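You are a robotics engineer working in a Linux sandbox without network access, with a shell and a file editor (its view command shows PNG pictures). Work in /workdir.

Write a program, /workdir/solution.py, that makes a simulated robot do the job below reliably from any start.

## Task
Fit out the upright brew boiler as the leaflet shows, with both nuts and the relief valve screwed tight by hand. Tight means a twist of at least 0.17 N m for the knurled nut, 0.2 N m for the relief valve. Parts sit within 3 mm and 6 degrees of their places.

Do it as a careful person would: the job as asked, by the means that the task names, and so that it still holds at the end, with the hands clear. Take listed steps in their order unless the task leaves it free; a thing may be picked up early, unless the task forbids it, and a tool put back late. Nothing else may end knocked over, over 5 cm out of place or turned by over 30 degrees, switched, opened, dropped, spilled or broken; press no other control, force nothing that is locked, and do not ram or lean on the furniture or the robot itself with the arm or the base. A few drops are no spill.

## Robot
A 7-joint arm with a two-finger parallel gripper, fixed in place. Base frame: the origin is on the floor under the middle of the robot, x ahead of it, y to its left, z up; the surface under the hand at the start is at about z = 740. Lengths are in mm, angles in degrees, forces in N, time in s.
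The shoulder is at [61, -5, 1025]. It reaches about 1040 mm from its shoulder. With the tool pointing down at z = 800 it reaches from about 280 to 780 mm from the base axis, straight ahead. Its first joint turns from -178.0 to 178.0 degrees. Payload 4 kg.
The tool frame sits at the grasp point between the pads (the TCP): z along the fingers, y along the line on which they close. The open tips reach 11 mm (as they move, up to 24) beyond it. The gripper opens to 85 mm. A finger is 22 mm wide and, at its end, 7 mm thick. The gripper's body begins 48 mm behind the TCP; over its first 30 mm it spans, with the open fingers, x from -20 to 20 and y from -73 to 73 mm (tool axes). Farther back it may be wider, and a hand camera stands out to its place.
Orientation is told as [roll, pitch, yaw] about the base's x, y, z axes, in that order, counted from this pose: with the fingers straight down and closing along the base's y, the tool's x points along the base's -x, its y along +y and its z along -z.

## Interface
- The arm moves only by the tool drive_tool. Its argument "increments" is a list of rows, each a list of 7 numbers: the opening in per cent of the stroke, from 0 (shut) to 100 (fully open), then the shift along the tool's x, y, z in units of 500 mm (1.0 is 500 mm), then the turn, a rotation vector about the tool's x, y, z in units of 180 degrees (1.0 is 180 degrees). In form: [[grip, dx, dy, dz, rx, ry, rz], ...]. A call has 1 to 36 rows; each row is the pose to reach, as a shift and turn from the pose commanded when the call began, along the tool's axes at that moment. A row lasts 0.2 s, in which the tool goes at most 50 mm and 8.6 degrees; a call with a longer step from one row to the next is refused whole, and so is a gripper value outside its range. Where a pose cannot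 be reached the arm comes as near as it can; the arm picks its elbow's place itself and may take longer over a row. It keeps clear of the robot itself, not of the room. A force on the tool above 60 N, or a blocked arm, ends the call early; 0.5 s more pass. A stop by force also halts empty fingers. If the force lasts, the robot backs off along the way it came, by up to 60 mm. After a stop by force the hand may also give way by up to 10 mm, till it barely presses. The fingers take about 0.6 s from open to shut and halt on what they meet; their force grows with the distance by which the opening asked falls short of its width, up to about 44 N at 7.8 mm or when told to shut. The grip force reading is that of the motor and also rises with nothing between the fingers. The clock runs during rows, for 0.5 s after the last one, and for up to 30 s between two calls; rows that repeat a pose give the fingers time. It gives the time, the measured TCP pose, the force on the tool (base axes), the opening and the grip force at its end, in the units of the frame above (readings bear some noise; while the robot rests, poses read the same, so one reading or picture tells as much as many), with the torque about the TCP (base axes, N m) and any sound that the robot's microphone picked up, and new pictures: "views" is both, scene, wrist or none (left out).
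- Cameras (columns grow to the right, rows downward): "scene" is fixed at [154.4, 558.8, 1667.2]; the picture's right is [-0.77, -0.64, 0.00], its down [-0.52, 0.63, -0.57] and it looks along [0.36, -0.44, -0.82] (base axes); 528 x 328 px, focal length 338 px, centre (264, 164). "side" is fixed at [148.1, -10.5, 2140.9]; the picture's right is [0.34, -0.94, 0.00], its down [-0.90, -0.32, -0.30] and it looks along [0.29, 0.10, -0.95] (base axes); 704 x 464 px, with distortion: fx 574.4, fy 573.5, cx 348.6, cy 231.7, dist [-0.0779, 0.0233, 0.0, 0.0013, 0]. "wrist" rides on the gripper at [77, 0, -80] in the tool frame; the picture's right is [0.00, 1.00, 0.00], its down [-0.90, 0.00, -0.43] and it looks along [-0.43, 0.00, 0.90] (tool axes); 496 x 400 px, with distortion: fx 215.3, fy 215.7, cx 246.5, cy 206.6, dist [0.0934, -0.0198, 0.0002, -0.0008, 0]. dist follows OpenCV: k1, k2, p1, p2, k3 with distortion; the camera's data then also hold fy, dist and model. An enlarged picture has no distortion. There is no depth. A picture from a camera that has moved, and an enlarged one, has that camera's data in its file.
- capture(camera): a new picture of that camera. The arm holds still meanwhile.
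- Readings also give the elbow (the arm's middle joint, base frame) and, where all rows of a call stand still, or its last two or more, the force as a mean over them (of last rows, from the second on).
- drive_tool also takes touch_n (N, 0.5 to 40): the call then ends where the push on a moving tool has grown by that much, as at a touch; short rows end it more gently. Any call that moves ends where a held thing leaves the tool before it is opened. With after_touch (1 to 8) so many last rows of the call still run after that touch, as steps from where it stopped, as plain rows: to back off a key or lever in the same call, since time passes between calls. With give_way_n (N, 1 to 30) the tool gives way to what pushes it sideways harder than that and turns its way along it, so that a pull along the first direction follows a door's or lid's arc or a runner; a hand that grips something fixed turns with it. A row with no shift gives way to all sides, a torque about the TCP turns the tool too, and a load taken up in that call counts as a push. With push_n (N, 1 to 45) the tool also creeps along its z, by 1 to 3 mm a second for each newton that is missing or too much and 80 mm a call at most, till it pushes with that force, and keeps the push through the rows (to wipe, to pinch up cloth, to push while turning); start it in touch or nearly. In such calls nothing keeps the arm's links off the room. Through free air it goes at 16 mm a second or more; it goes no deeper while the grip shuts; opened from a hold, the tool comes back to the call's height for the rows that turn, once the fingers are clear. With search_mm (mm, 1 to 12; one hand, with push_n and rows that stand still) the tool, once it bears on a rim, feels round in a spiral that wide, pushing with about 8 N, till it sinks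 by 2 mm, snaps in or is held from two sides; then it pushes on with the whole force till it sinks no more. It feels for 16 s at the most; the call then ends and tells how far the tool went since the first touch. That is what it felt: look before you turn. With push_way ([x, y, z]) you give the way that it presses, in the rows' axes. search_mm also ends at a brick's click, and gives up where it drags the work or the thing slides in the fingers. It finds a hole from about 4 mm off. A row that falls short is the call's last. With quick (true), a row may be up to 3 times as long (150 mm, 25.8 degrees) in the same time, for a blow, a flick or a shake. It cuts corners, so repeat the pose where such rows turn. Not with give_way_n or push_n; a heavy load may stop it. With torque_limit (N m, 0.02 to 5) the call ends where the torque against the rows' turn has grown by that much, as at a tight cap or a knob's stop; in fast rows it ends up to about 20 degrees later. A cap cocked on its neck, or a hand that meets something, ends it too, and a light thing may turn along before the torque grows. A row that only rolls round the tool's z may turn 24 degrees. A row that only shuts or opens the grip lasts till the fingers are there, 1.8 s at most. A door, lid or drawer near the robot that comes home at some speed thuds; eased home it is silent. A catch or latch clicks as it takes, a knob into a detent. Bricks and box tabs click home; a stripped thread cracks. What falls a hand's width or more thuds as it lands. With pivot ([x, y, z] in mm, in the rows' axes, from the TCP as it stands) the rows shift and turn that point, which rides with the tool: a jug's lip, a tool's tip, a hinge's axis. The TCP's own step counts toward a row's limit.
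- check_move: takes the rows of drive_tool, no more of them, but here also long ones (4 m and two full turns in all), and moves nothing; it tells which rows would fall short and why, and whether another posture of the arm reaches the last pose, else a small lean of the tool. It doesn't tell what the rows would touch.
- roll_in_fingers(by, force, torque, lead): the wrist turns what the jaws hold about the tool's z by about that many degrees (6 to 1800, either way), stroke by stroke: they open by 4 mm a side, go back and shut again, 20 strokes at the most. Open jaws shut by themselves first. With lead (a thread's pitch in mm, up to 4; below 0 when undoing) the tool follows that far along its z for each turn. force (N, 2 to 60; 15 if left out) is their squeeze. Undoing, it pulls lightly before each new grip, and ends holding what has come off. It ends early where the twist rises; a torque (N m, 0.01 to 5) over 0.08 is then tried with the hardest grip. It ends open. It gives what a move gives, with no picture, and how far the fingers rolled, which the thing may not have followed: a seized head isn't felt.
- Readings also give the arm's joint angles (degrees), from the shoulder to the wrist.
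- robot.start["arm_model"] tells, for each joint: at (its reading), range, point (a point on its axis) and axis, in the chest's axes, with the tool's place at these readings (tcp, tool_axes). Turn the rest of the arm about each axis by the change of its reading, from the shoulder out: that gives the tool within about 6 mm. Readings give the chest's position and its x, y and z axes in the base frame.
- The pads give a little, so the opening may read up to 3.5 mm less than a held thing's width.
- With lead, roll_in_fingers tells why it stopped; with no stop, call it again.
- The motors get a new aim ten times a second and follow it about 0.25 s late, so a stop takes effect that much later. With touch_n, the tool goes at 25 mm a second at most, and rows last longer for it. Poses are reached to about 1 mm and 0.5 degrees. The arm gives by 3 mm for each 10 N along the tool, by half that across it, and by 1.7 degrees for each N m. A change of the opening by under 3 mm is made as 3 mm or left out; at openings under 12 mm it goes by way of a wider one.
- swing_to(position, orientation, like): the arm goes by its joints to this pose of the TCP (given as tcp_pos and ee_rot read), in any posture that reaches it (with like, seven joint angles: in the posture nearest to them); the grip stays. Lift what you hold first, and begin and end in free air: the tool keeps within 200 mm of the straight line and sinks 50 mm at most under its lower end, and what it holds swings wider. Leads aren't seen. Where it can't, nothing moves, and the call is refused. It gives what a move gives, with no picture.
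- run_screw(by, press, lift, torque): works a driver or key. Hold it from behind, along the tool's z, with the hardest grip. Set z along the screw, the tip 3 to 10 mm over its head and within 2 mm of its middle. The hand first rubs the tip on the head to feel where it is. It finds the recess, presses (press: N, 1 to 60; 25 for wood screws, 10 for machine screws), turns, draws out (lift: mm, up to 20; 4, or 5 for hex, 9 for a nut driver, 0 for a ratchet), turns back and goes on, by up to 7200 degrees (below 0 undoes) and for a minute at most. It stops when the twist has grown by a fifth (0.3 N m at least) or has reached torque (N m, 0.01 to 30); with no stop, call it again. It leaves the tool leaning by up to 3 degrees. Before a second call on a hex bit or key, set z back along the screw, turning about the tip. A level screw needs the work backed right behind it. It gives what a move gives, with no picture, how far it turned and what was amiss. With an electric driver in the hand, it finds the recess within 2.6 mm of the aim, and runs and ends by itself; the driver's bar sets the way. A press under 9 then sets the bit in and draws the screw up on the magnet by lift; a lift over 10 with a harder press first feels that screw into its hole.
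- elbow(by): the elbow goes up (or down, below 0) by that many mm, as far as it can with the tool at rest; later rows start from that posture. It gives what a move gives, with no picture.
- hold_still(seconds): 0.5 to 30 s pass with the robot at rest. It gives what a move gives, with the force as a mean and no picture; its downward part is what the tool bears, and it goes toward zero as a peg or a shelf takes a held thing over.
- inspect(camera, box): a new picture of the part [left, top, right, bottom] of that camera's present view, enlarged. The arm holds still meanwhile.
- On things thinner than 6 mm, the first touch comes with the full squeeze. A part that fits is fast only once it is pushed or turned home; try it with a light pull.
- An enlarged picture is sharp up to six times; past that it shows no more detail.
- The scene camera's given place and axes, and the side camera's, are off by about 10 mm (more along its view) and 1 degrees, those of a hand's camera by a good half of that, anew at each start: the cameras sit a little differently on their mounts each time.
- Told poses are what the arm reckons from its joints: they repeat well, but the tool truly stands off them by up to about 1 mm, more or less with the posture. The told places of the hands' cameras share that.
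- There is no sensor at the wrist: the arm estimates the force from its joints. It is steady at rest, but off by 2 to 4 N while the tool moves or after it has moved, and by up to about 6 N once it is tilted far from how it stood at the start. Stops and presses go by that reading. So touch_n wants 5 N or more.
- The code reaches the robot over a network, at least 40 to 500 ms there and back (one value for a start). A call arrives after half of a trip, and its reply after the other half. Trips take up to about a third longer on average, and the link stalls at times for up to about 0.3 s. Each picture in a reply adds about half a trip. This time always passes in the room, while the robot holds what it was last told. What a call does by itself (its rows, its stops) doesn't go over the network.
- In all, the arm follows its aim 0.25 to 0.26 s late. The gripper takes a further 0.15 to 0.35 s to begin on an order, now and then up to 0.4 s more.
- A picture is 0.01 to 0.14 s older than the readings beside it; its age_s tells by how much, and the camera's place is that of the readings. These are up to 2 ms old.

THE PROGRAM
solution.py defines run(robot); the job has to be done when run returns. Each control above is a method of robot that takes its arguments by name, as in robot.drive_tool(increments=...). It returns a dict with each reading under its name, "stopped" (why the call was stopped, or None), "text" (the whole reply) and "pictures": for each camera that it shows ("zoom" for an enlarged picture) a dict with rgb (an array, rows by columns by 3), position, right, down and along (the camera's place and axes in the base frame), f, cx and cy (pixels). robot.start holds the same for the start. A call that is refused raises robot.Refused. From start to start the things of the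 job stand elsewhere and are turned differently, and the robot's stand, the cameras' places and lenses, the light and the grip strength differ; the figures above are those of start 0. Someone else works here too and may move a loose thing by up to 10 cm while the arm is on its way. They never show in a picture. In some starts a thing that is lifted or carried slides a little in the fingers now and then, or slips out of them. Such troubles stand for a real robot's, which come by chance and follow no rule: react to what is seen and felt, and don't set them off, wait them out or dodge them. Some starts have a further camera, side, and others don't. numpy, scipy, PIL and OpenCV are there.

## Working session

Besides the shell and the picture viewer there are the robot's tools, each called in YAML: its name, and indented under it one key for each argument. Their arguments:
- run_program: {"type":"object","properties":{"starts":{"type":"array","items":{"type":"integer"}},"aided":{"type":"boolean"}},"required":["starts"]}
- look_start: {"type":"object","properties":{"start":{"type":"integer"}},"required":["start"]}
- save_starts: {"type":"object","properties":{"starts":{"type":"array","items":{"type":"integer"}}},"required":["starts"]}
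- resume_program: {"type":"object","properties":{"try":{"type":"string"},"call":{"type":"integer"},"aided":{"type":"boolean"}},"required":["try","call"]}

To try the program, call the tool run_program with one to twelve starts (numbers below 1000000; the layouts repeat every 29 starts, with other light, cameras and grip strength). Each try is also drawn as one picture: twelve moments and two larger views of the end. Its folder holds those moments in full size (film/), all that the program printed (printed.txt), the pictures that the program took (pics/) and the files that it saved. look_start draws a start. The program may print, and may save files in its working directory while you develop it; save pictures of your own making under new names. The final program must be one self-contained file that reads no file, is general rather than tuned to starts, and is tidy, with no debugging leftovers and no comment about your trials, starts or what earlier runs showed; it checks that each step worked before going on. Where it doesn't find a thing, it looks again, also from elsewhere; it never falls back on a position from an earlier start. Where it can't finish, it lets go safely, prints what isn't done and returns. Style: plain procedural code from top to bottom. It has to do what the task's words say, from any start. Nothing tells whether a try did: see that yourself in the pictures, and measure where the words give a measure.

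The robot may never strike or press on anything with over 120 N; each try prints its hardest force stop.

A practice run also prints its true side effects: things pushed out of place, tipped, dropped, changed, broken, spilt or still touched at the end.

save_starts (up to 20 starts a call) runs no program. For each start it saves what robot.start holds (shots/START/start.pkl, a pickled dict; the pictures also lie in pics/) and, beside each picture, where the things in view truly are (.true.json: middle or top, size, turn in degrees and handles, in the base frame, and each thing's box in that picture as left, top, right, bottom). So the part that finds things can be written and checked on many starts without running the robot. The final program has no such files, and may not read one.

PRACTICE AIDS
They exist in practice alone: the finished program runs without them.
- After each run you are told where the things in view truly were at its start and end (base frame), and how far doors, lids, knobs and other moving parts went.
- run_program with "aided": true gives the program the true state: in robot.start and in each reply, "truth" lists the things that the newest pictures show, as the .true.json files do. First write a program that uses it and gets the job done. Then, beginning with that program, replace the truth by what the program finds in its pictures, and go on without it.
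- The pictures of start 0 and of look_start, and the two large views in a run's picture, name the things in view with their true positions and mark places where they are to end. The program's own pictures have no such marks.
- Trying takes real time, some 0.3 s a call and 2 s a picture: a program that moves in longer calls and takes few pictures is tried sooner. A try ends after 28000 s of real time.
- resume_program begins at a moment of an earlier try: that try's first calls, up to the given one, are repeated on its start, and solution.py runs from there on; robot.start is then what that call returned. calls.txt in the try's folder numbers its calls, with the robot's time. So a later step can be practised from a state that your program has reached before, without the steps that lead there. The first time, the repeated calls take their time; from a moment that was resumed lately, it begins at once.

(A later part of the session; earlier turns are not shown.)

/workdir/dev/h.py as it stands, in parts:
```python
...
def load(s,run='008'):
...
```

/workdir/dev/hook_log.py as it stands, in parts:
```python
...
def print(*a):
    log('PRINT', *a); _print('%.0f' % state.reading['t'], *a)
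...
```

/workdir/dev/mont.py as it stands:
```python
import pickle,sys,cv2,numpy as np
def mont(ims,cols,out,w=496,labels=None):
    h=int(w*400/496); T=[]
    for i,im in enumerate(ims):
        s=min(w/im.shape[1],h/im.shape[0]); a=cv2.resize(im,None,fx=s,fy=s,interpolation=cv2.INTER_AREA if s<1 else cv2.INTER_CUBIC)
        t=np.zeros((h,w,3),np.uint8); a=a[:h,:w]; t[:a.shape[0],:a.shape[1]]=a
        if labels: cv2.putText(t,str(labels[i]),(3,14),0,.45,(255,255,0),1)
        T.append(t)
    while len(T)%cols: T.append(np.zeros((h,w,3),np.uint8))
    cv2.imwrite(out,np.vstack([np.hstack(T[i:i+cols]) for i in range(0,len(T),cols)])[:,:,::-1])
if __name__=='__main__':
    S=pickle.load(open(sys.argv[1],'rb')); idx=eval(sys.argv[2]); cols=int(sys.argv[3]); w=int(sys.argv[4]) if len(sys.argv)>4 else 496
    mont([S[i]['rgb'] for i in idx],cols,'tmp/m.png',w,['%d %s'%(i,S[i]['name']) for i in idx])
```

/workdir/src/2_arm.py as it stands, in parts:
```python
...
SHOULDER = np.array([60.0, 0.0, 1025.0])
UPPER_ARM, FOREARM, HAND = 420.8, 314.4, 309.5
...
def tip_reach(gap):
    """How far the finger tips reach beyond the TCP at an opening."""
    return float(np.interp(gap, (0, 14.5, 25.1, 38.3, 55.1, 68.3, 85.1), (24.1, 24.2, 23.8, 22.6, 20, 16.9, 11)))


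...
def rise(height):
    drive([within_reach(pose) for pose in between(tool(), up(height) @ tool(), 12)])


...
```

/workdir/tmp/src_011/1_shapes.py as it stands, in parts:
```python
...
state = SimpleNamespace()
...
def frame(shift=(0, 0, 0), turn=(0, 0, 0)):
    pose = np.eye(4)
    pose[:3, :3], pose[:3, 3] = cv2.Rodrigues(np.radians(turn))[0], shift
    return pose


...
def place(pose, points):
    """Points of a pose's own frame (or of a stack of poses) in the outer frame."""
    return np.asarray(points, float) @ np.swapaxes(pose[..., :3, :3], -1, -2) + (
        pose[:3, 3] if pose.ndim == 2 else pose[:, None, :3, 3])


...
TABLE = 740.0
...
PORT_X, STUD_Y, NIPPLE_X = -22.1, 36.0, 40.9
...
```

```bash
cd /workdir; grep -v "^{\|chest\|elbow\|mean force\|gripper_force" runs/013_start8/printed.txt | cut -c1-220 | head -70; cat runs/013_start8/calls.txt | tail -14
```

```text
[577.0, 33.2, 903.8] [0.0, -0.4, -176.6] [36.4, 47.0, 61.6, 85.0, -42.0, 73.6, 33.0]
   truth [('upright brew boiler', [534.0, 34.0, 816.0], -124.0), ('knurled nut', [511.0, 285.0, 750.0], 68.0), ('knurled nut', [576.0, 33.0, 890.0], 109.0)]
0 t: 243.8
tcp_pos: [577.5, 32.2, 901.9]
ee_rot: [0.5, -0.2, 3.4]
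force: [1.3, 0.6, -0.6]
wrist_torque: [0.06, 0.17, 0.04]
finger_gap: 35.6
joint angles: [33.0, 43.6, 53.6, 85.6, -37.0, 69.4, -150.3]
fingers rolled: 900.0
strokes: 6
   truth [('upright brew boiler', [534.0, 34.0, 816.0], -124.0), ('knurled nut', [511.0, 285.0, 750.0], 68.0), ('knurled nut', [576.0, 33.0, 887.0], -73.0)]
1 t: 315.6
tcp_pos: [577.6, 32.4, 902.2]
ee_rot: [0.1, -0.2, 3.6]
force: [1.7, 0.1, 0.9]
wrist_torque: [-0.02, 0.2, -0.08]
finger_gap: 35.9
joint angles: [30.0, 41.3, 46.6, 85.5, -31.6, 66.7, -154.4]
fingers rolled: 900.0
strokes: 6
   truth [('upright brew boiler', [534.0, 34.0, 816.0], -124.0), ('knurled nut', [511.0, 285.0, 750.0], 68.0), ('knurled nut', [577.0, 33.0, 885.0], 107.0)]
2 t: 356.0
tcp_pos: [577.3, 32.7, 902.2]
ee_rot: [0.0, -0.2, 59.1]
force: [-0.5, 0.8, 0.2]
wrist_torque: [-0.05, -0.05, -0.14]
finger_gap: 35.9
joint angles: [22.1, 37.7, 31.5, 85.0, -21.2, 63.1, -107.2]
fingers rolled: 342.0
strokes: 4
stopped: the twist at the wrist rose to the torque asked for
   truth [('upright brew boiler', [534.0, 34.0, 816.0], -124.0), ('knurled nut', [511.0, 285.0, 750.0], 68.0), ('knurled nut', [577.0, 33.0, 884.0], 103.0)]
3 t: 368.3
tcp_pos: [577.1, 32.2, 902.2]
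ee_rot: [-0.1, -0.2, 56.3]
force: [0.4, -0.2, 0.0]
wrist_torque: [0.09, 0.04, -0.06]
finger_gap: 35.9
joint angles: [22.4, 37.8, 32.2, 85.1, -21.6, 63.2, -109.5]
fingers rolled: 0.0
strokes: 2
stopped: the twist at the wrist rose to the torque asked for
   truth [('upright brew boiler', [534.0, 34.0, 816.0], -124.0), ('knurled nut', [511.0, 285.0, 750.0], 68.0), ('knurled nut', [577.0, 33.0, 884.0], 101.0)]
4 t: 380.6
tcp_pos: [577.1, 32.4, 902.3]
ee_rot: [-0.1, -0.2, 55.2]
force: [0.6, 0.3, 0.3]
wrist_torque: [0.02, 0.06, 0.06]
finger_gap: 35.9
joint angles: [22.6, 37.8, 32.5, 85.1, -21.8, 63.2, -110.5]
fingers rolled: 0.0
strokes: 2
stopped: the twist at the wrist rose to the torque asked for
   truth [('upright brew boiler', [534.0, 34.0, 816.0], -124.0), ('knurled nut', [511.0, 285.0, 750.0], 68.0), ('knurled nut', [577.0, 33.0, 884.0], 100.0)]
96 178.2 s drive_tool
97 179.5 s drive_tool
98 181.9 s drive_tool
99 182.1 s capture
100 243.8 s roll_in_fingers
101 244.0 s capture
102 315.6 s roll_in_fingers
103 315.8 s capture
104 356.0 s roll_in_fingers
105 356.2 s capture
106 368.3 s roll_in_fingers
107 368.6 s capture
108 380.6 s roll_in_fingers
109 380.8 s capture
```

```bash
cd /workdir && cat dev/sim0.py | head -60; ls shots; cat > dev/reach.py <<'EOF'
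import sys; sys.path.insert(0,'/workdir/dev')
from h import *
import json
for s in range(20):
    T={}
    for f in glob.glob('/workdir/shots/%d/pics/*.true.json'%s):
        d=json.load(open(f)); d=d if isinstance(d,list) else d.get('things',d)
        for t in d: T[t['name']]=t
    b=T['upright brew boiler']; c=b.get('centre') or b.get('middle')
    B=frame((c[0],c[1],TABLE),(0,0,b['yaw']))
    out=[]
    for p,tip in (((PORT_X,36,138),2.5),((PORT_X,-36,138),2.5),((NIPPLE_X,0,129),31)):
        q=place(B,p); w=q+(0,0,tip+tip_reach(24)+HAND); out.append(round(norm(w-SHOULDER)))
    l=T.get('leaflet')
    print(s,c,b['yaw'],out,l and (l['centre'],l['yaw']))
EOF
python3 dev/reach.py
```

```text
# planner-only dry run on the saved layouts, with a kinematic stand-in for the robot
exec(open('/workdir/dev/h.py').read())
import json,traceback
class Fake:
    Refused=type('Refused',(Exception,),{})
    def __init__(s): s.T=frame((450,100,1080),(0,0,-90))@DOWN; s.t=0; s.gap=85.; s.q7=posture(s.T).roll
    def read(s): return dict(tcp_pos=s.T[:3,3].copy(),ee_rot=Rotation.from_matrix((s.T@inv(DOWN))[:3,:3]).as_euler('xyz',degrees=True),finger_gap=s.gap,stopped=None,text='',wrist_torque=[0,0,0],**{'joint angles':[0]*6+[s.q7]})
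    def drive_tool(s,increments,**k):
        T0=s.T; last=T0
        for r in increments:
            T=T0@frame(np.array(r[1:4])*500,np.array(r[4:])*180); d=inv(last)@T; w=turn_of(d)
            assert norm(d[:3,3])<=50 and (norm(w)<=8.6 or (norm(w[:2])<.01 and abs(w[2])<=24)),(d[:3,3],w)
            a=posture(T); s.q7+=wrap(a.roll-s.q7); assert abs(s.q7)<176 and 255<a.reach<728,(s.q7,a.reach); last=T; s.t+=.2
        who=[f.name for f in traceback.extract_stack()]; s.T=up(12 if 'park' in who else 7)@last if k.get('touch_n')==6 else up(5)@last if FLAT[0] and k.get('touch_n')==8 else last; s.t+=.7; s.gap=max(increments[-1][0]*.85,s.width); r=s.read()
        if k.get('touch_n')==6: r['stopped']='asked'
        return r
def layout(s):
    T={}
    for f in glob.glob('/workdir/shots/%d/pics/*.true.json'%s):
        d=json.load(open(f))
        if isinstance(d,dict): d=d.get('things') or d.get('truth') or list(d.values())[0]
        for t in d: T[(t['name'],tuple(t['centre']))]=t
    return list(T.values())
snap=snap_at=lambda *a:None; sort_colours=lambda p:p; explain=lambda *a:None; look_at_held=lambda:True; FLAT=[0]; track_boiler=lambda *a:True
locate=lambda m,sp,p,th,g:(g,1); fit=lambda m,p,*a,**k:(p,1)
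_pick=pick
def pick(name,plan):
    FLAT[0]=plan.flat; R.width=plan.hold.width-.5; _pick(name,plan)
    g=inv(state.held[1]); L.append('%s(a%.0f s%.0f)'%(name.split()[-1][:4]+'*'*(plan.spare<12),tilt_of(g@DOWN),tilt_of(plan.goal@DOWN)))
def scene(s,rng):
    L=layout(s); g=lambda n:[t for t in L if n in t['name']]; th={}
    b=g('boiler')[0]; th['boiler']=BOILER,tpose(b)
    if rng.random()<FLIP: th['boiler']=BOILER,tpose(b)@spin(rng.uniform(0,360))
    th['leaflet']=LEAFLET,frame((b['centre'][0]+233,b['centre'][1]+rng.uniform(-80,80),TABLE),(0,0,-88))@frame((0,-96,0))@LEAFLET_SLOPE
    if distance([th['leaflet']],np.linspace(np.r_[g('element')[0]['centre'][:2],740],np.r_[g('element')[0]['centre'][:2],840],9))<50: del th['leaflet']
    p,k=g('probe')[0],g('gasket')[0]
    th['board 1']=BOARD_KINDS[0][0],tpose(p)@frame((50,-45,0)); th['board 2']=BOARD_KINDS[1][0],tpose(k)@frame((45,-45,0))
    th['gasket']=GASKET,tpose(k)@up(16); th['thermostat probe']=PROBE,tpose(p)@up(12.4); th['copper washer']=WASHER,tpose(g('washer')[0])@up(16)
    for n,t in [('heating element',g('element')[0]),('relief valve',g('valve')[0]),('first nut',g('nut')[0]),('second nut',g('nut')[1])]:
        m=PARTS[n]; mid=np.array([0,0,50.5]) if m is ELEMENT else m.middle; opts=[]
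        for a in rng.permutation(72)*5 if t['tilt'] else [t['yaw']]:
            P=frame(t['centre'],(0,0,a))@lean(t['tilt'])@spin(rng.choice([66,114]) if m is ELEMENT and t['tilt'] else 0)@frame(-mid)
            opts.append((min(-1.5,distance(list(th.values()),place(P,m.corners))),P))
        th[n]=m,max(opts,key=lambda o:o[0])[1]
    return th
_travel=travel
def travel(goal):
    global GOAL
    GOAL=goal; _travel(goal)
GOAL=None
seed=int(sys.argv[2]) if len(sys.argv)>2 else 0; FLIP=.0 if seed==0 else 1
for s in eval(sys.argv[1]):
    rng=np.random.default_rng(s+100*seed); R=Fake(); R.width=0; L=[]; t0=time.time()
    vars(state).update(robot=R,reading=R.read(),camera=CAMERA,opening=85.,held=None,width=0,things=scene(s,rng),fitted={})
    b=state.things['boiler'][1]; state.bare=(GROUND[...,0]>b[0,3]-280)&(GROUND[...,0]<b[0,3]+135)&(abs(GROUND[...,1]-b[1,3]-60)<540)
    for n,z in (('boiler',(180,150)),('board 1',(175,195)),('board 2',(175,195))): state.bare&=~within(state.things[n][1],z)
    try:
        keep=dict(state.things); state.things={}; state.cast=0
        for rows in ((490, 600, 0), (640, 430, 70), (400, 680, -60))[:1+2*(seed==7)]: sweep(*rows)
        state.things={'boiler':keep['boiler']}; calibrate([]); state.things=keep
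0
1
10
11
12
13
14
15
16
17
18
19
2
3
4
5
6
7
8
9
0 [588.0, 162.0, 816.0] 21.0 [562, 566, 629] None
1 [601.0, 154.0, 816.0] -60.0 [622, 555, 610] None
2 [566.0, 125.0, 816.0] 131.0 [535, 594, 545] ([799.0, 46.0, 873.0], -88.0)
3 [536.0, 217.0, 816.0] -2.0 [554, 523, 598] None
4 [549.0, 161.0, 816.0] 33.0 [521, 538, 592] None
5 [704.0, 129.0, 816.0] 78.0 [643, 708, 705] None
6 [711.0, 19.0, 816.0] 2.0 [658, 658, 723] None
7 [532.0, 48.0, 816.0] 13.0 [487, 496, 556] None
8 [534.0, 34.0, 816.0] -124.0 [551, 499, 497] None
9 [708.0, -25.0, 816.0] -98.0 [712, 644, 678] None
10 [615.0, 193.0, 816.0] 84.0 [577, 640, 641] None
11 [734.0, 93.0, 816.0] 11.0 [684, 688, 751] None
12 [531.0, 92.0, 816.0] -66.0 [545, 479, 533] None
13 [616.0, -14.0, 816.0] 22.0 [555, 583, 629] None
14 [652.0, 90.0, 816.0] 128.0 [609, 668, 616] None
15 [563.0, 42.0, 816.0] -50.0 [556, 500, 569] None
16 [500.0, 52.0, 816.0] -51.0 [500, 443, 511] None
17 [616.0, 63.0, 816.0] -102.0 [630, 566, 586] None
18 [581.0, 134.0, 816.0] -36.0 [584, 531, 602] None
19 [734.0, 108.0, 816.0] -23.0 [710, 672, 747] None
```

```bash
cd /workdir && grep -n "> tighten\|> check\|PRINT\|track_boiler" runs/012_start0/log.txt | cut -c1-200 | tail -40; awk '/> tighten relief/{f=1} f' runs/012_start0/log.txt | grep -A1 "torque_limit" | grep -v "^--" | sed -E 's/.*-> //; s/ q .*//' | head -50
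```

```text
108: 123.0 #65     < track_boiler True [586.9 161.7 739.3] yaw 21.1 tilt 0.3 truth [([588.0, 162.0, 816.0], 21.0, 0)] cpu 0.1
117: 139.0 #72   > check heating element
144: 159.1 #89     < track_boiler True [586.9 161.9 739.3] yaw 21.1 tilt 0.3 truth [([588.0, 162.0, 816.0], 21.0, 0)] cpu 0.1
151: 165.8 #94   > tighten first nut
220: 333.6 #162   > check first nut
246: 353.5 #178     < track_boiler True [586.6 161.8 739.3] yaw 21.3 tilt 0.3 truth [([588.0, 162.0, 816.0], 21.0, 0)] cpu 0.1
254: 361.3 #184   > tighten second nut
332: 558.9 #261   > check second nut
358: 578.7 #277     < track_boiler True [586.1 161.6 739.3] yaw 20.9 tilt 0.3 truth [([587.0, 162.0, 816.0], 21.0, 0)] cpu 0.1
366: 588.6 #282   > check thermostat probe
392: 608.7 #298     < track_boiler True [586.3 161.6 739.3] yaw 21.1 tilt 0.3 truth [([587.0, 162.0, 816.0], 21.0, 0)] cpu 0.1
400: 617.1 #304   > check copper washer
510: 762.0 #382   PRINT Trouble with the relief valve: the relief valve would not stand up.
536: 793.6 #405     < track_boiler True [586.7 161.6 739.3] yaw 21.1 tilt 0.3 truth [([587.0, 162.0, 816.0], 21.0, 0)] cpu 0.4
571: 816.6 #417     < track_boiler True [586.3 161.7 739.3] yaw 20.9 tilt 0.3 truth [([587.0, 162.0, 816.0], 21.0, 0)] cpu 0.1
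579: 826.0 #423   > tighten relief valve
633: 971.4 #476   PRINT Trouble with the relief valve: stopped in row 6: the held thing left the tool; the commanded pose is now the measured one.
659:1003.5 #499     < track_boiler False [586.3 161.7 739.3] yaw 20.9 tilt 0.3 truth [([566.0, 173.0, 816.0], -19.0, 0)] cpu 0.4
660:1003.5 #499     PRINT Looking again: the boiler was not found.
682:1038.0 #520     < track_boiler False [586.3 161.7 739.3] yaw 20.9 tilt 0.3 truth [([566.0, 173.0, 816.0], -19.0, 0)] cpu 0.4
698:1038.0 #520   > tighten relief valve
717:1097.3 #538   > check relief valve
723:1100.4 #542   PRINT Trouble with the relief valve: the relief valve is not seen in its place.
749:1132.9 #565     < track_boiler False [565.1 172.4 738.7] yaw -19.2 tilt 0.1 truth [([568.0, 184.0, 816.0], -32.0, 0)] cpu 0.5
750:1132.9 #565     PRINT Looking again: the boiler was not found.
772:1168.4 #586     < track_boiler False [565.1 172.4 738.7] yaw -19.2 tilt 0.1 truth [([568.0, 184.0, 816.0], -32.0, 0)] cpu 0.5
788:1168.4 #586   > tighten relief valve
814:1253.7 #611   > check relief valve
820:1256.9 #615   PRINT Trouble with the relief valve: the relief valve is not seen in its place.
846:1289.9 #638     < track_boiler False [566.6 183.8 738.8] yaw -32.5 tilt 0.1 truth [([577.0, 201.0, 816.0], -57.0, 0)] cpu 0.5
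847:1289.9 #638     PRINT Looking again: the boiler was not found.
869:1326.0 #659     < track_boiler False [566.6 183.8 738.8] yaw -32.5 tilt 0.1 truth [([577.0, 201.0, 816.0], -57.0, 0)] cpu 0.4
885:1326.0 #659   > tighten relief valve
921:1434.0 #694   PRINT Trouble with the relief valve: stopped in row 9: the held thing left the tool; the commanded pose is now the measured one.
947:1467.0 #717     < track_boiler False [576.4 200.8 739. ] yaw -56.4 tilt 0.1 truth [([641.0, 192.0, 816.0], -118.0, 0)] cpu 0.5
948:1467.0 #717     PRINT Looking again: the boiler was not found.
970:1502.8 #738     < track_boiler False [576.4 200.8 739. ] yaw -56.4 tilt 0.1 truth [([641.0, 192.0, 816.0], -118.0, 0)] cpu 0.5
986:1502.8 #738   > tighten relief valve
1004:1559.8 #755   > check relief valve
1013:1566.2 #761 PRINT The boiler is fitted out.
[625.5, 176.1, 921.4] [-0.1, -0.1, 80.3] gap 22.9 F [-0.4, 1.3, 0.3] T [-0.1, -0.02, 0.05]
[625.5, 176.1, 921.5] [-0.1, -0.1, 80.3] gap 31.7 F [-0.1, 1.5, 0.3] T [-0.11, 0.0, 0.08]
[625.4, 175.9, 921.5] [-0.1, 0.2, 80.3] gap 22.4 F [0.6, 0.5, -0.3] T [0.04, 0.1, -0.11]
[625.5, 175.9, 921.5] [-0.1, 0.2, 80.3] gap 32.3 F [2.1, -0.3, 0.7] T [0.07, 0.34, -0.06]
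[625.5, 175.4, 921.5] [-0.2, 0.2, 80.2] gap 22.4 F [1.8, -3.9, 1.1] T [0.11, -0.06, 0.05]
[624.9, 176.5, 922.0] [0.1, -0.2, 80.2] gap 32.3 F [0.0, 0.0, 0.5] T [-0.07, 0.18, -0.07]
[625.3, 175.6, 922.1] [-0.2, 0.1, 79.9] gap 22.9 F [3.3, -1.4, 1.0] T [-0.2, 0.37, -0.04]
[625.0, 176.4, 922.3] [-0.2, 0.1, 80.4] gap 31.7 F [0.8, 1.1, -0.2] T [-0.06, 0.18, 0.1]
[625.0, 175.5, 921.6] [-0.2, 0.1, 80.1] gap 22.9 F [0.6, -2.6, 0.4] T [0.11, -0.02, -0.01]
[624.8, 176.1, 922.5] [-0.2, 0.0, 80.1] gap 31.9 F [-0.6, 2.0, -0.2] T [-0.17, -0.11, -0.16]
[625.2, 175.7, 921.7] [-0.2, 0.1, 80.4] gap 22.9 F [-2.3, -2.4, 1.2] T [0.33, -0.26, -0.14]
[624.9, 176.4, 922.0] [-0.2, 0.1, 80.4] gap 31.7 F [-1.9, -0.8, 1.1] T [0.2, -0.19, -0.1]
[625.5, 176.0, 923.3] [0.2, -0.1, 80.5] gap 22.9 F [-2.6, 2.1, 1.8] T [-0.07, 0.19, 0.22]
[625.6, 175.9, 923.4] [0.2, -0.1, 80.0] gap 31.7 F [0.0, 0.2, 0.7] T [0.01, 0.0, -0.05]
[625.3, 176.4, 922.5] [0.0, -0.2, -85.8] gap 22.9 F [-0.8, 0.3, -0.4] T [-0.11, 0.06, -0.16]
[625.3, 176.4, 922.5] [0.0, -0.2, -85.8] gap 31.7 F [-1.1, 1.0, -1.3] T [-0.04, -0.27, -0.17]
[623.6, 175.1, 923.2] [0.4, 0.3, 80.5] gap 22.4 F [-4.8, -1.0, 4.2] T [-0.38, 0.72, 0.22]
[623.6, 175.1, 923.3] [0.4, 0.3, 80.5] gap 32.3 F [3.0, 2.3, -0.4] T [-0.39, 0.45, 0.06]
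[627.4, 176.5, 922.5] [-0.2, 0.1, 80.2] gap 21.1 F [5.7, 1.3, 0.5] T [0.05, -0.19, 0.06]
[627.5, 176.5, 922.5] [-0.1, 0.1, 80.2] gap 32.3 F [-0.2, 0.1, 0.5] T [0.01, 0.02, -0.12]
[625.3, 170.5, 920.6] [0.3, -0.4, -173.5] gap 0.0 F [0.4, 0.7, 2.5] T [0.12, 0.14, -0.06]
 971.4 #476   PRINT Trouble with the relief valve: stopped in row 6: the held thing left the tool; the commanded pose is now the measured one.
[604.1, 159.2, 923.2] [-0.1, -0.2, 79.8] gap 22.9 F [1.5, 1.1, 5.1] T [0.05, -0.09, 0.03]
[604.2, 159.3, 921.8] [-0.1, -0.1, 79.2] gap 31.9 F [-0.8, 1.4, 1.8] T [-0.11, -0.14, -0.09]
[601.6, 158.9, 922.4] [0.3, 0.1, 79.4] gap 22.4 F [-4.5, -1.4, 2.0] T [0.27, 0.24, 0.39]
[601.6, 158.9, 922.3] [0.2, 0.0, 79.4] gap 32.3 F [0.4, -0.5, -0.1] T [0.16, 0.16, 0.09]
[602.4, 159.0, 922.5] [-0.5, -0.1, -86.6] gap 22.9 F [-7.7, -2.5, 1.9] T [-0.16, -0.59, 0.41]
[602.4, 159.0, 922.6] [-0.5, -0.2, -86.7] gap 31.7 F [-2.7, 1.3, 1.0] T [-0.16, -0.51, 0.05]
[601.4, 162.1, 922.8] [-0.1, 0.0, 80.0] gap 22.4 F [-0.5, 0.6, 4.1] T [0.07, 0.04, -0.06]
[601.0, 161.6, 921.7] [0.0, 0.0, 79.5] gap 32.3 F [0.0, -0.2, -1.0] T [0.04, 0.1, 0.0]
[601.3, 162.1, 922.9] [-0.1, 0.0, 80.1] gap 22.4 F [-1.2, 0.8, 1.9] T [0.01, -0.38, -0.05]
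[600.9, 161.9, 921.4] [0.0, 0.0, 79.7] gap 32.3 F [-0.5, 1.2, 0.4] T [-0.09, -0.04, 0.02]
[599.6, 162.3, 922.2] [0.1, -0.1, 80.0] gap 22.9 F [-3.9, 2.1, 5.7] T [-0.13, 0.1, 0.12]
[599.5, 162.2, 922.1] [0.1, -0.2, 79.9] gap 31.7 F [-0.3, 0.4, 1.4] T [-0.03, 0.01, -0.13]
[598.6, 162.3, 922.8] [0.3, 0.1, 79.7] gap 22.4 F [-9.6, -0.1, 4.6] T [-0.27, -0.28, 0.19]
[598.6, 162.3, 922.9] [0.3, 0.1, 79.7] gap 32.3 F [-1.5, 0.3, 2.2] T [-0.09, -0.15, -0.08]
[599.9, 160.7, 922.9] [-0.4, -0.6, -86.3] gap 22.9 F [-5.6, -3.4, 2.0] T [0.24, -0.2, 0.24]
[599.9, 160.6, 923.0] [-0.4, -0.6, -86.4] gap 31.7 F [-1.5, -0.3, 0.8] T [0.24, -0.11, -0.06]
[599.1, 167.4, 923.6] [-0.1, 0.2, 80.4] gap 22.0 F [-0.1, 0.1, 3.3] T [0.01, -0.37, 0.1]
[599.0, 167.3, 922.6] [0.0, 0.2, 79.9] gap 32.3 F [0.6, -0.4, 2.5] T [0.16, 0.11, 0.04]
[597.1, 167.4, 923.4] [0.1, 0.0, 80.5] gap 22.9 F [-5.1, -0.8, 3.4] T [0.16, 0.42, 0.17]
[597.2, 167.4, 923.5] [0.1, 0.0, 80.3] gap 31.7 F [-0.1, -0.4, 1.1] T [0.2, 0.11, -0.07]
[599.9, 167.5, 923.1] [-0.3, 0.2, 81.0] gap 22.9 F [2.9, 2.1, 2.5] T [-0.08, 0.2, 0.42]
[599.9, 167.5, 923.0] [-0.2, 0.2, 81.0] gap 31.7 F [-0.9, 1.0, 0.6] T [-0.15, 0.0, -0.01]
[600.1, 166.1, 922.3] [-0.1, 0.1, -86.6] gap 22.9 F [2.5, 0.3, 2.2] T [-0.01, 0.33, 0.08]
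[599.6, 166.5, 922.2] [-0.1, 0.1, -86.7] gap 32.3 F [0.5, 1.7, 1.1] T [-0.09, 0.2, 0.0]
[596.1, 166.0, 923.1] [0.4, 0.1, 80.4] gap 22.4 F [-9.1, -2.2, 3.1] T [0.1, 0.02, 0.16]
[596.1, 166.0, 923.1] [0.4, 0.1, 80.4] gap 32.3 F [-0.1, -0.3, -0.1] T [0.16, 0.14, -0.04]
[599.7, 167.5, 923.0] [0.1, -0.3, 80.6] gap 22.4 F [1.6, 3.7, 4.1] T [-0.14, -0.18, 0.21]
[600.1, 165.9, 921.9] [0.1, -0.3, 80.1] gap 32.3 F [0.2, 0.6, 1.8] T [-0.06, 0.07, 0.04]
```

```bash
cd /workdir && cat > dev/e1.py <<'EOF'

def run(robot):
    vars(state).update(robot=robot, reading=robot.start, opening=33, held=None, width=0, things={}, fitted={})
    def tr():
        r = robot.capture(camera='wrist')
        print('   truth', [(t['centre'], t.get('yaw')) for t in r.get('truth', []) if ('nut' in t['name'] or 'boiler' in t['name']) and t['centre'][2] > 800])
    state.reading = robot.hold_still(seconds=0.5)
    rise(2.5)
    tr()
    for q in (0.07, 0.1, 0.15, 0.2, 0.25, 0.3, 0.35, 0.45):
        r = robot.roll_in_fingers(by=400 if q < .08 else 90, force=15, torque=q, lead=1)
        state.reading = r
        print(q, r['t'], r['tcp_pos'], r['ee_rot'], r['fingers rolled'], r['strokes'], r['stopped'])
        tr()
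EOF
cat src/1_shapes.py src/2_arm.py dev/e1.py > solution.py
```

```text
(no output)
```

resume_program:
  try: "013_start8"
  call: 103
  aided: true

```text
start 8: the program ran to its end; ended at 459 s after 19 calls; force stops 0; side effects: none; picture: runs/014_start8/film.png
truly, at the start (base frame, mm): upright brew boiler middle [534.0, 34.0, 816.0], turned -124.0 degrees; flange gasket middle [662.0, 328.0, 757.0], turned -93.0 degrees; coiled heating element middle [631.0, -179.0, 790.0], turned 27.0 degrees; thermostat probe middle [564.0, -177.0, 787.0], turned -86.0 degrees; copper washer middle [655.0, 244.0, 757.0], turned -93.0 degrees; knurled nut middle [511.0, 285.0, 750.0], turned 68.0 degrees; knurled nut middle [456.0, 238.0, 746.0], turned -151.0 degrees; relief valve middle [340.0, -173.0, 752.0], turned 2.0 degrees
truly, at the end (base frame, mm): upright brew boiler middle [534.0, 34.0, 816.0], turned -124.0 degrees; flange gasket middle [546.0, 52.0, 867.0], turned -124.0 degrees; coiled heating element middle [546.0, 52.0, 833.0], turned 56.0 degrees; thermostat probe middle [563.0, -177.0, 787.0], turned -86.0 degrees; copper washer middle [655.0, 244.0, 757.0], turned -93.0 degrees; knurled nut middle [511.0, 285.0, 750.0], turned 68.0 degrees; knurled nut middle [577.0, 33.0, 884.0], turned 98.0 degrees; relief valve middle [340.0, -173.0, 752.0], turned 2.0 degrees; leaflet middle [819.0, -45.0, 873.0], turned -86.0 degrees; kitting board middle [616.0, 285.0, 748.0], turned -93.0 degrees; kitting board middle [522.0, -230.0, 790.0], turned -86.0 degrees
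   truth [([534.0, 34.0, 816.0], -124.0), ([577.0, 33.0, 885.0], 107.0)]
0.07 361.3 [577.4, 32.8, 903.2] [-0.4, -0.7, 75.2] 342.0 4 the twist at the wrist rose to the torque asked for
   truth [([534.0, 34.0, 816.0], -124.0), ([577.0, 33.0, 884.0], 119.0)]
0.1 373.5 [577.4, 32.8, 903.4] [-0.4, -0.7, 74.2] 1.0 2 the twist at the wrist rose to the torque asked for
   truth [([534.0, 34.0, 816.0], -124.0), ([577.0, 33.0, 884.0], 117.0)]
0.15 385.5 [577.5, 32.9, 903.7] [-0.4, -0.8, 70.1] 2.0 2 the twist at the wrist rose to the torque asked for
   truth [([534.0, 34.0, 816.0], -124.0), ([577.0, 33.0, 884.0], 113.0)]
0.2 398.0 [577.6, 33.0, 903.8] [-0.3, -0.8, 61.6] 2.0 2 the twist at the wrist rose to the torque asked for
   truth [([534.0, 34.0, 816.0], -124.0), ([577.0, 33.0, 884.0], 104.0)]
0.25 411.0 [577.5, 32.6, 903.9] [-0.2, -0.9, 56.7] 1.0 2 the twist at the wrist rose to the torque asked for
   truth [([534.0, 34.0, 816.0], -124.0), ([577.0, 33.0, 884.0], 101.0)]
0.3 423.3 [577.1, 32.1, 903.9] [-0.1, -0.8, 53.3] 1.0 2 the twist at the wrist rose to the torque asked for
   truth [([534.0, 34.0, 816.0], -124.0), ([577.0, 33.0, 884.0], 100.0)]
0.35 435.4 [577.0, 32.0, 903.8] [-0.1, -0.7, 51.4] 1.0 2 the twist at the wrist rose to the torque asked for
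   truth [([534.0, 34.0, 816.0], -124.0), ([577.0, 33.0, 884.0], 99.0)]
0.45 458.7 [577.2, 32.3, 904.0] [-0.1, -1.1, 20.4] 90.0 3 None
   truth [([534.0, 34.0, 816.0], -124.0), ([577.0, 33.0, 884.0], 98.0)]
```

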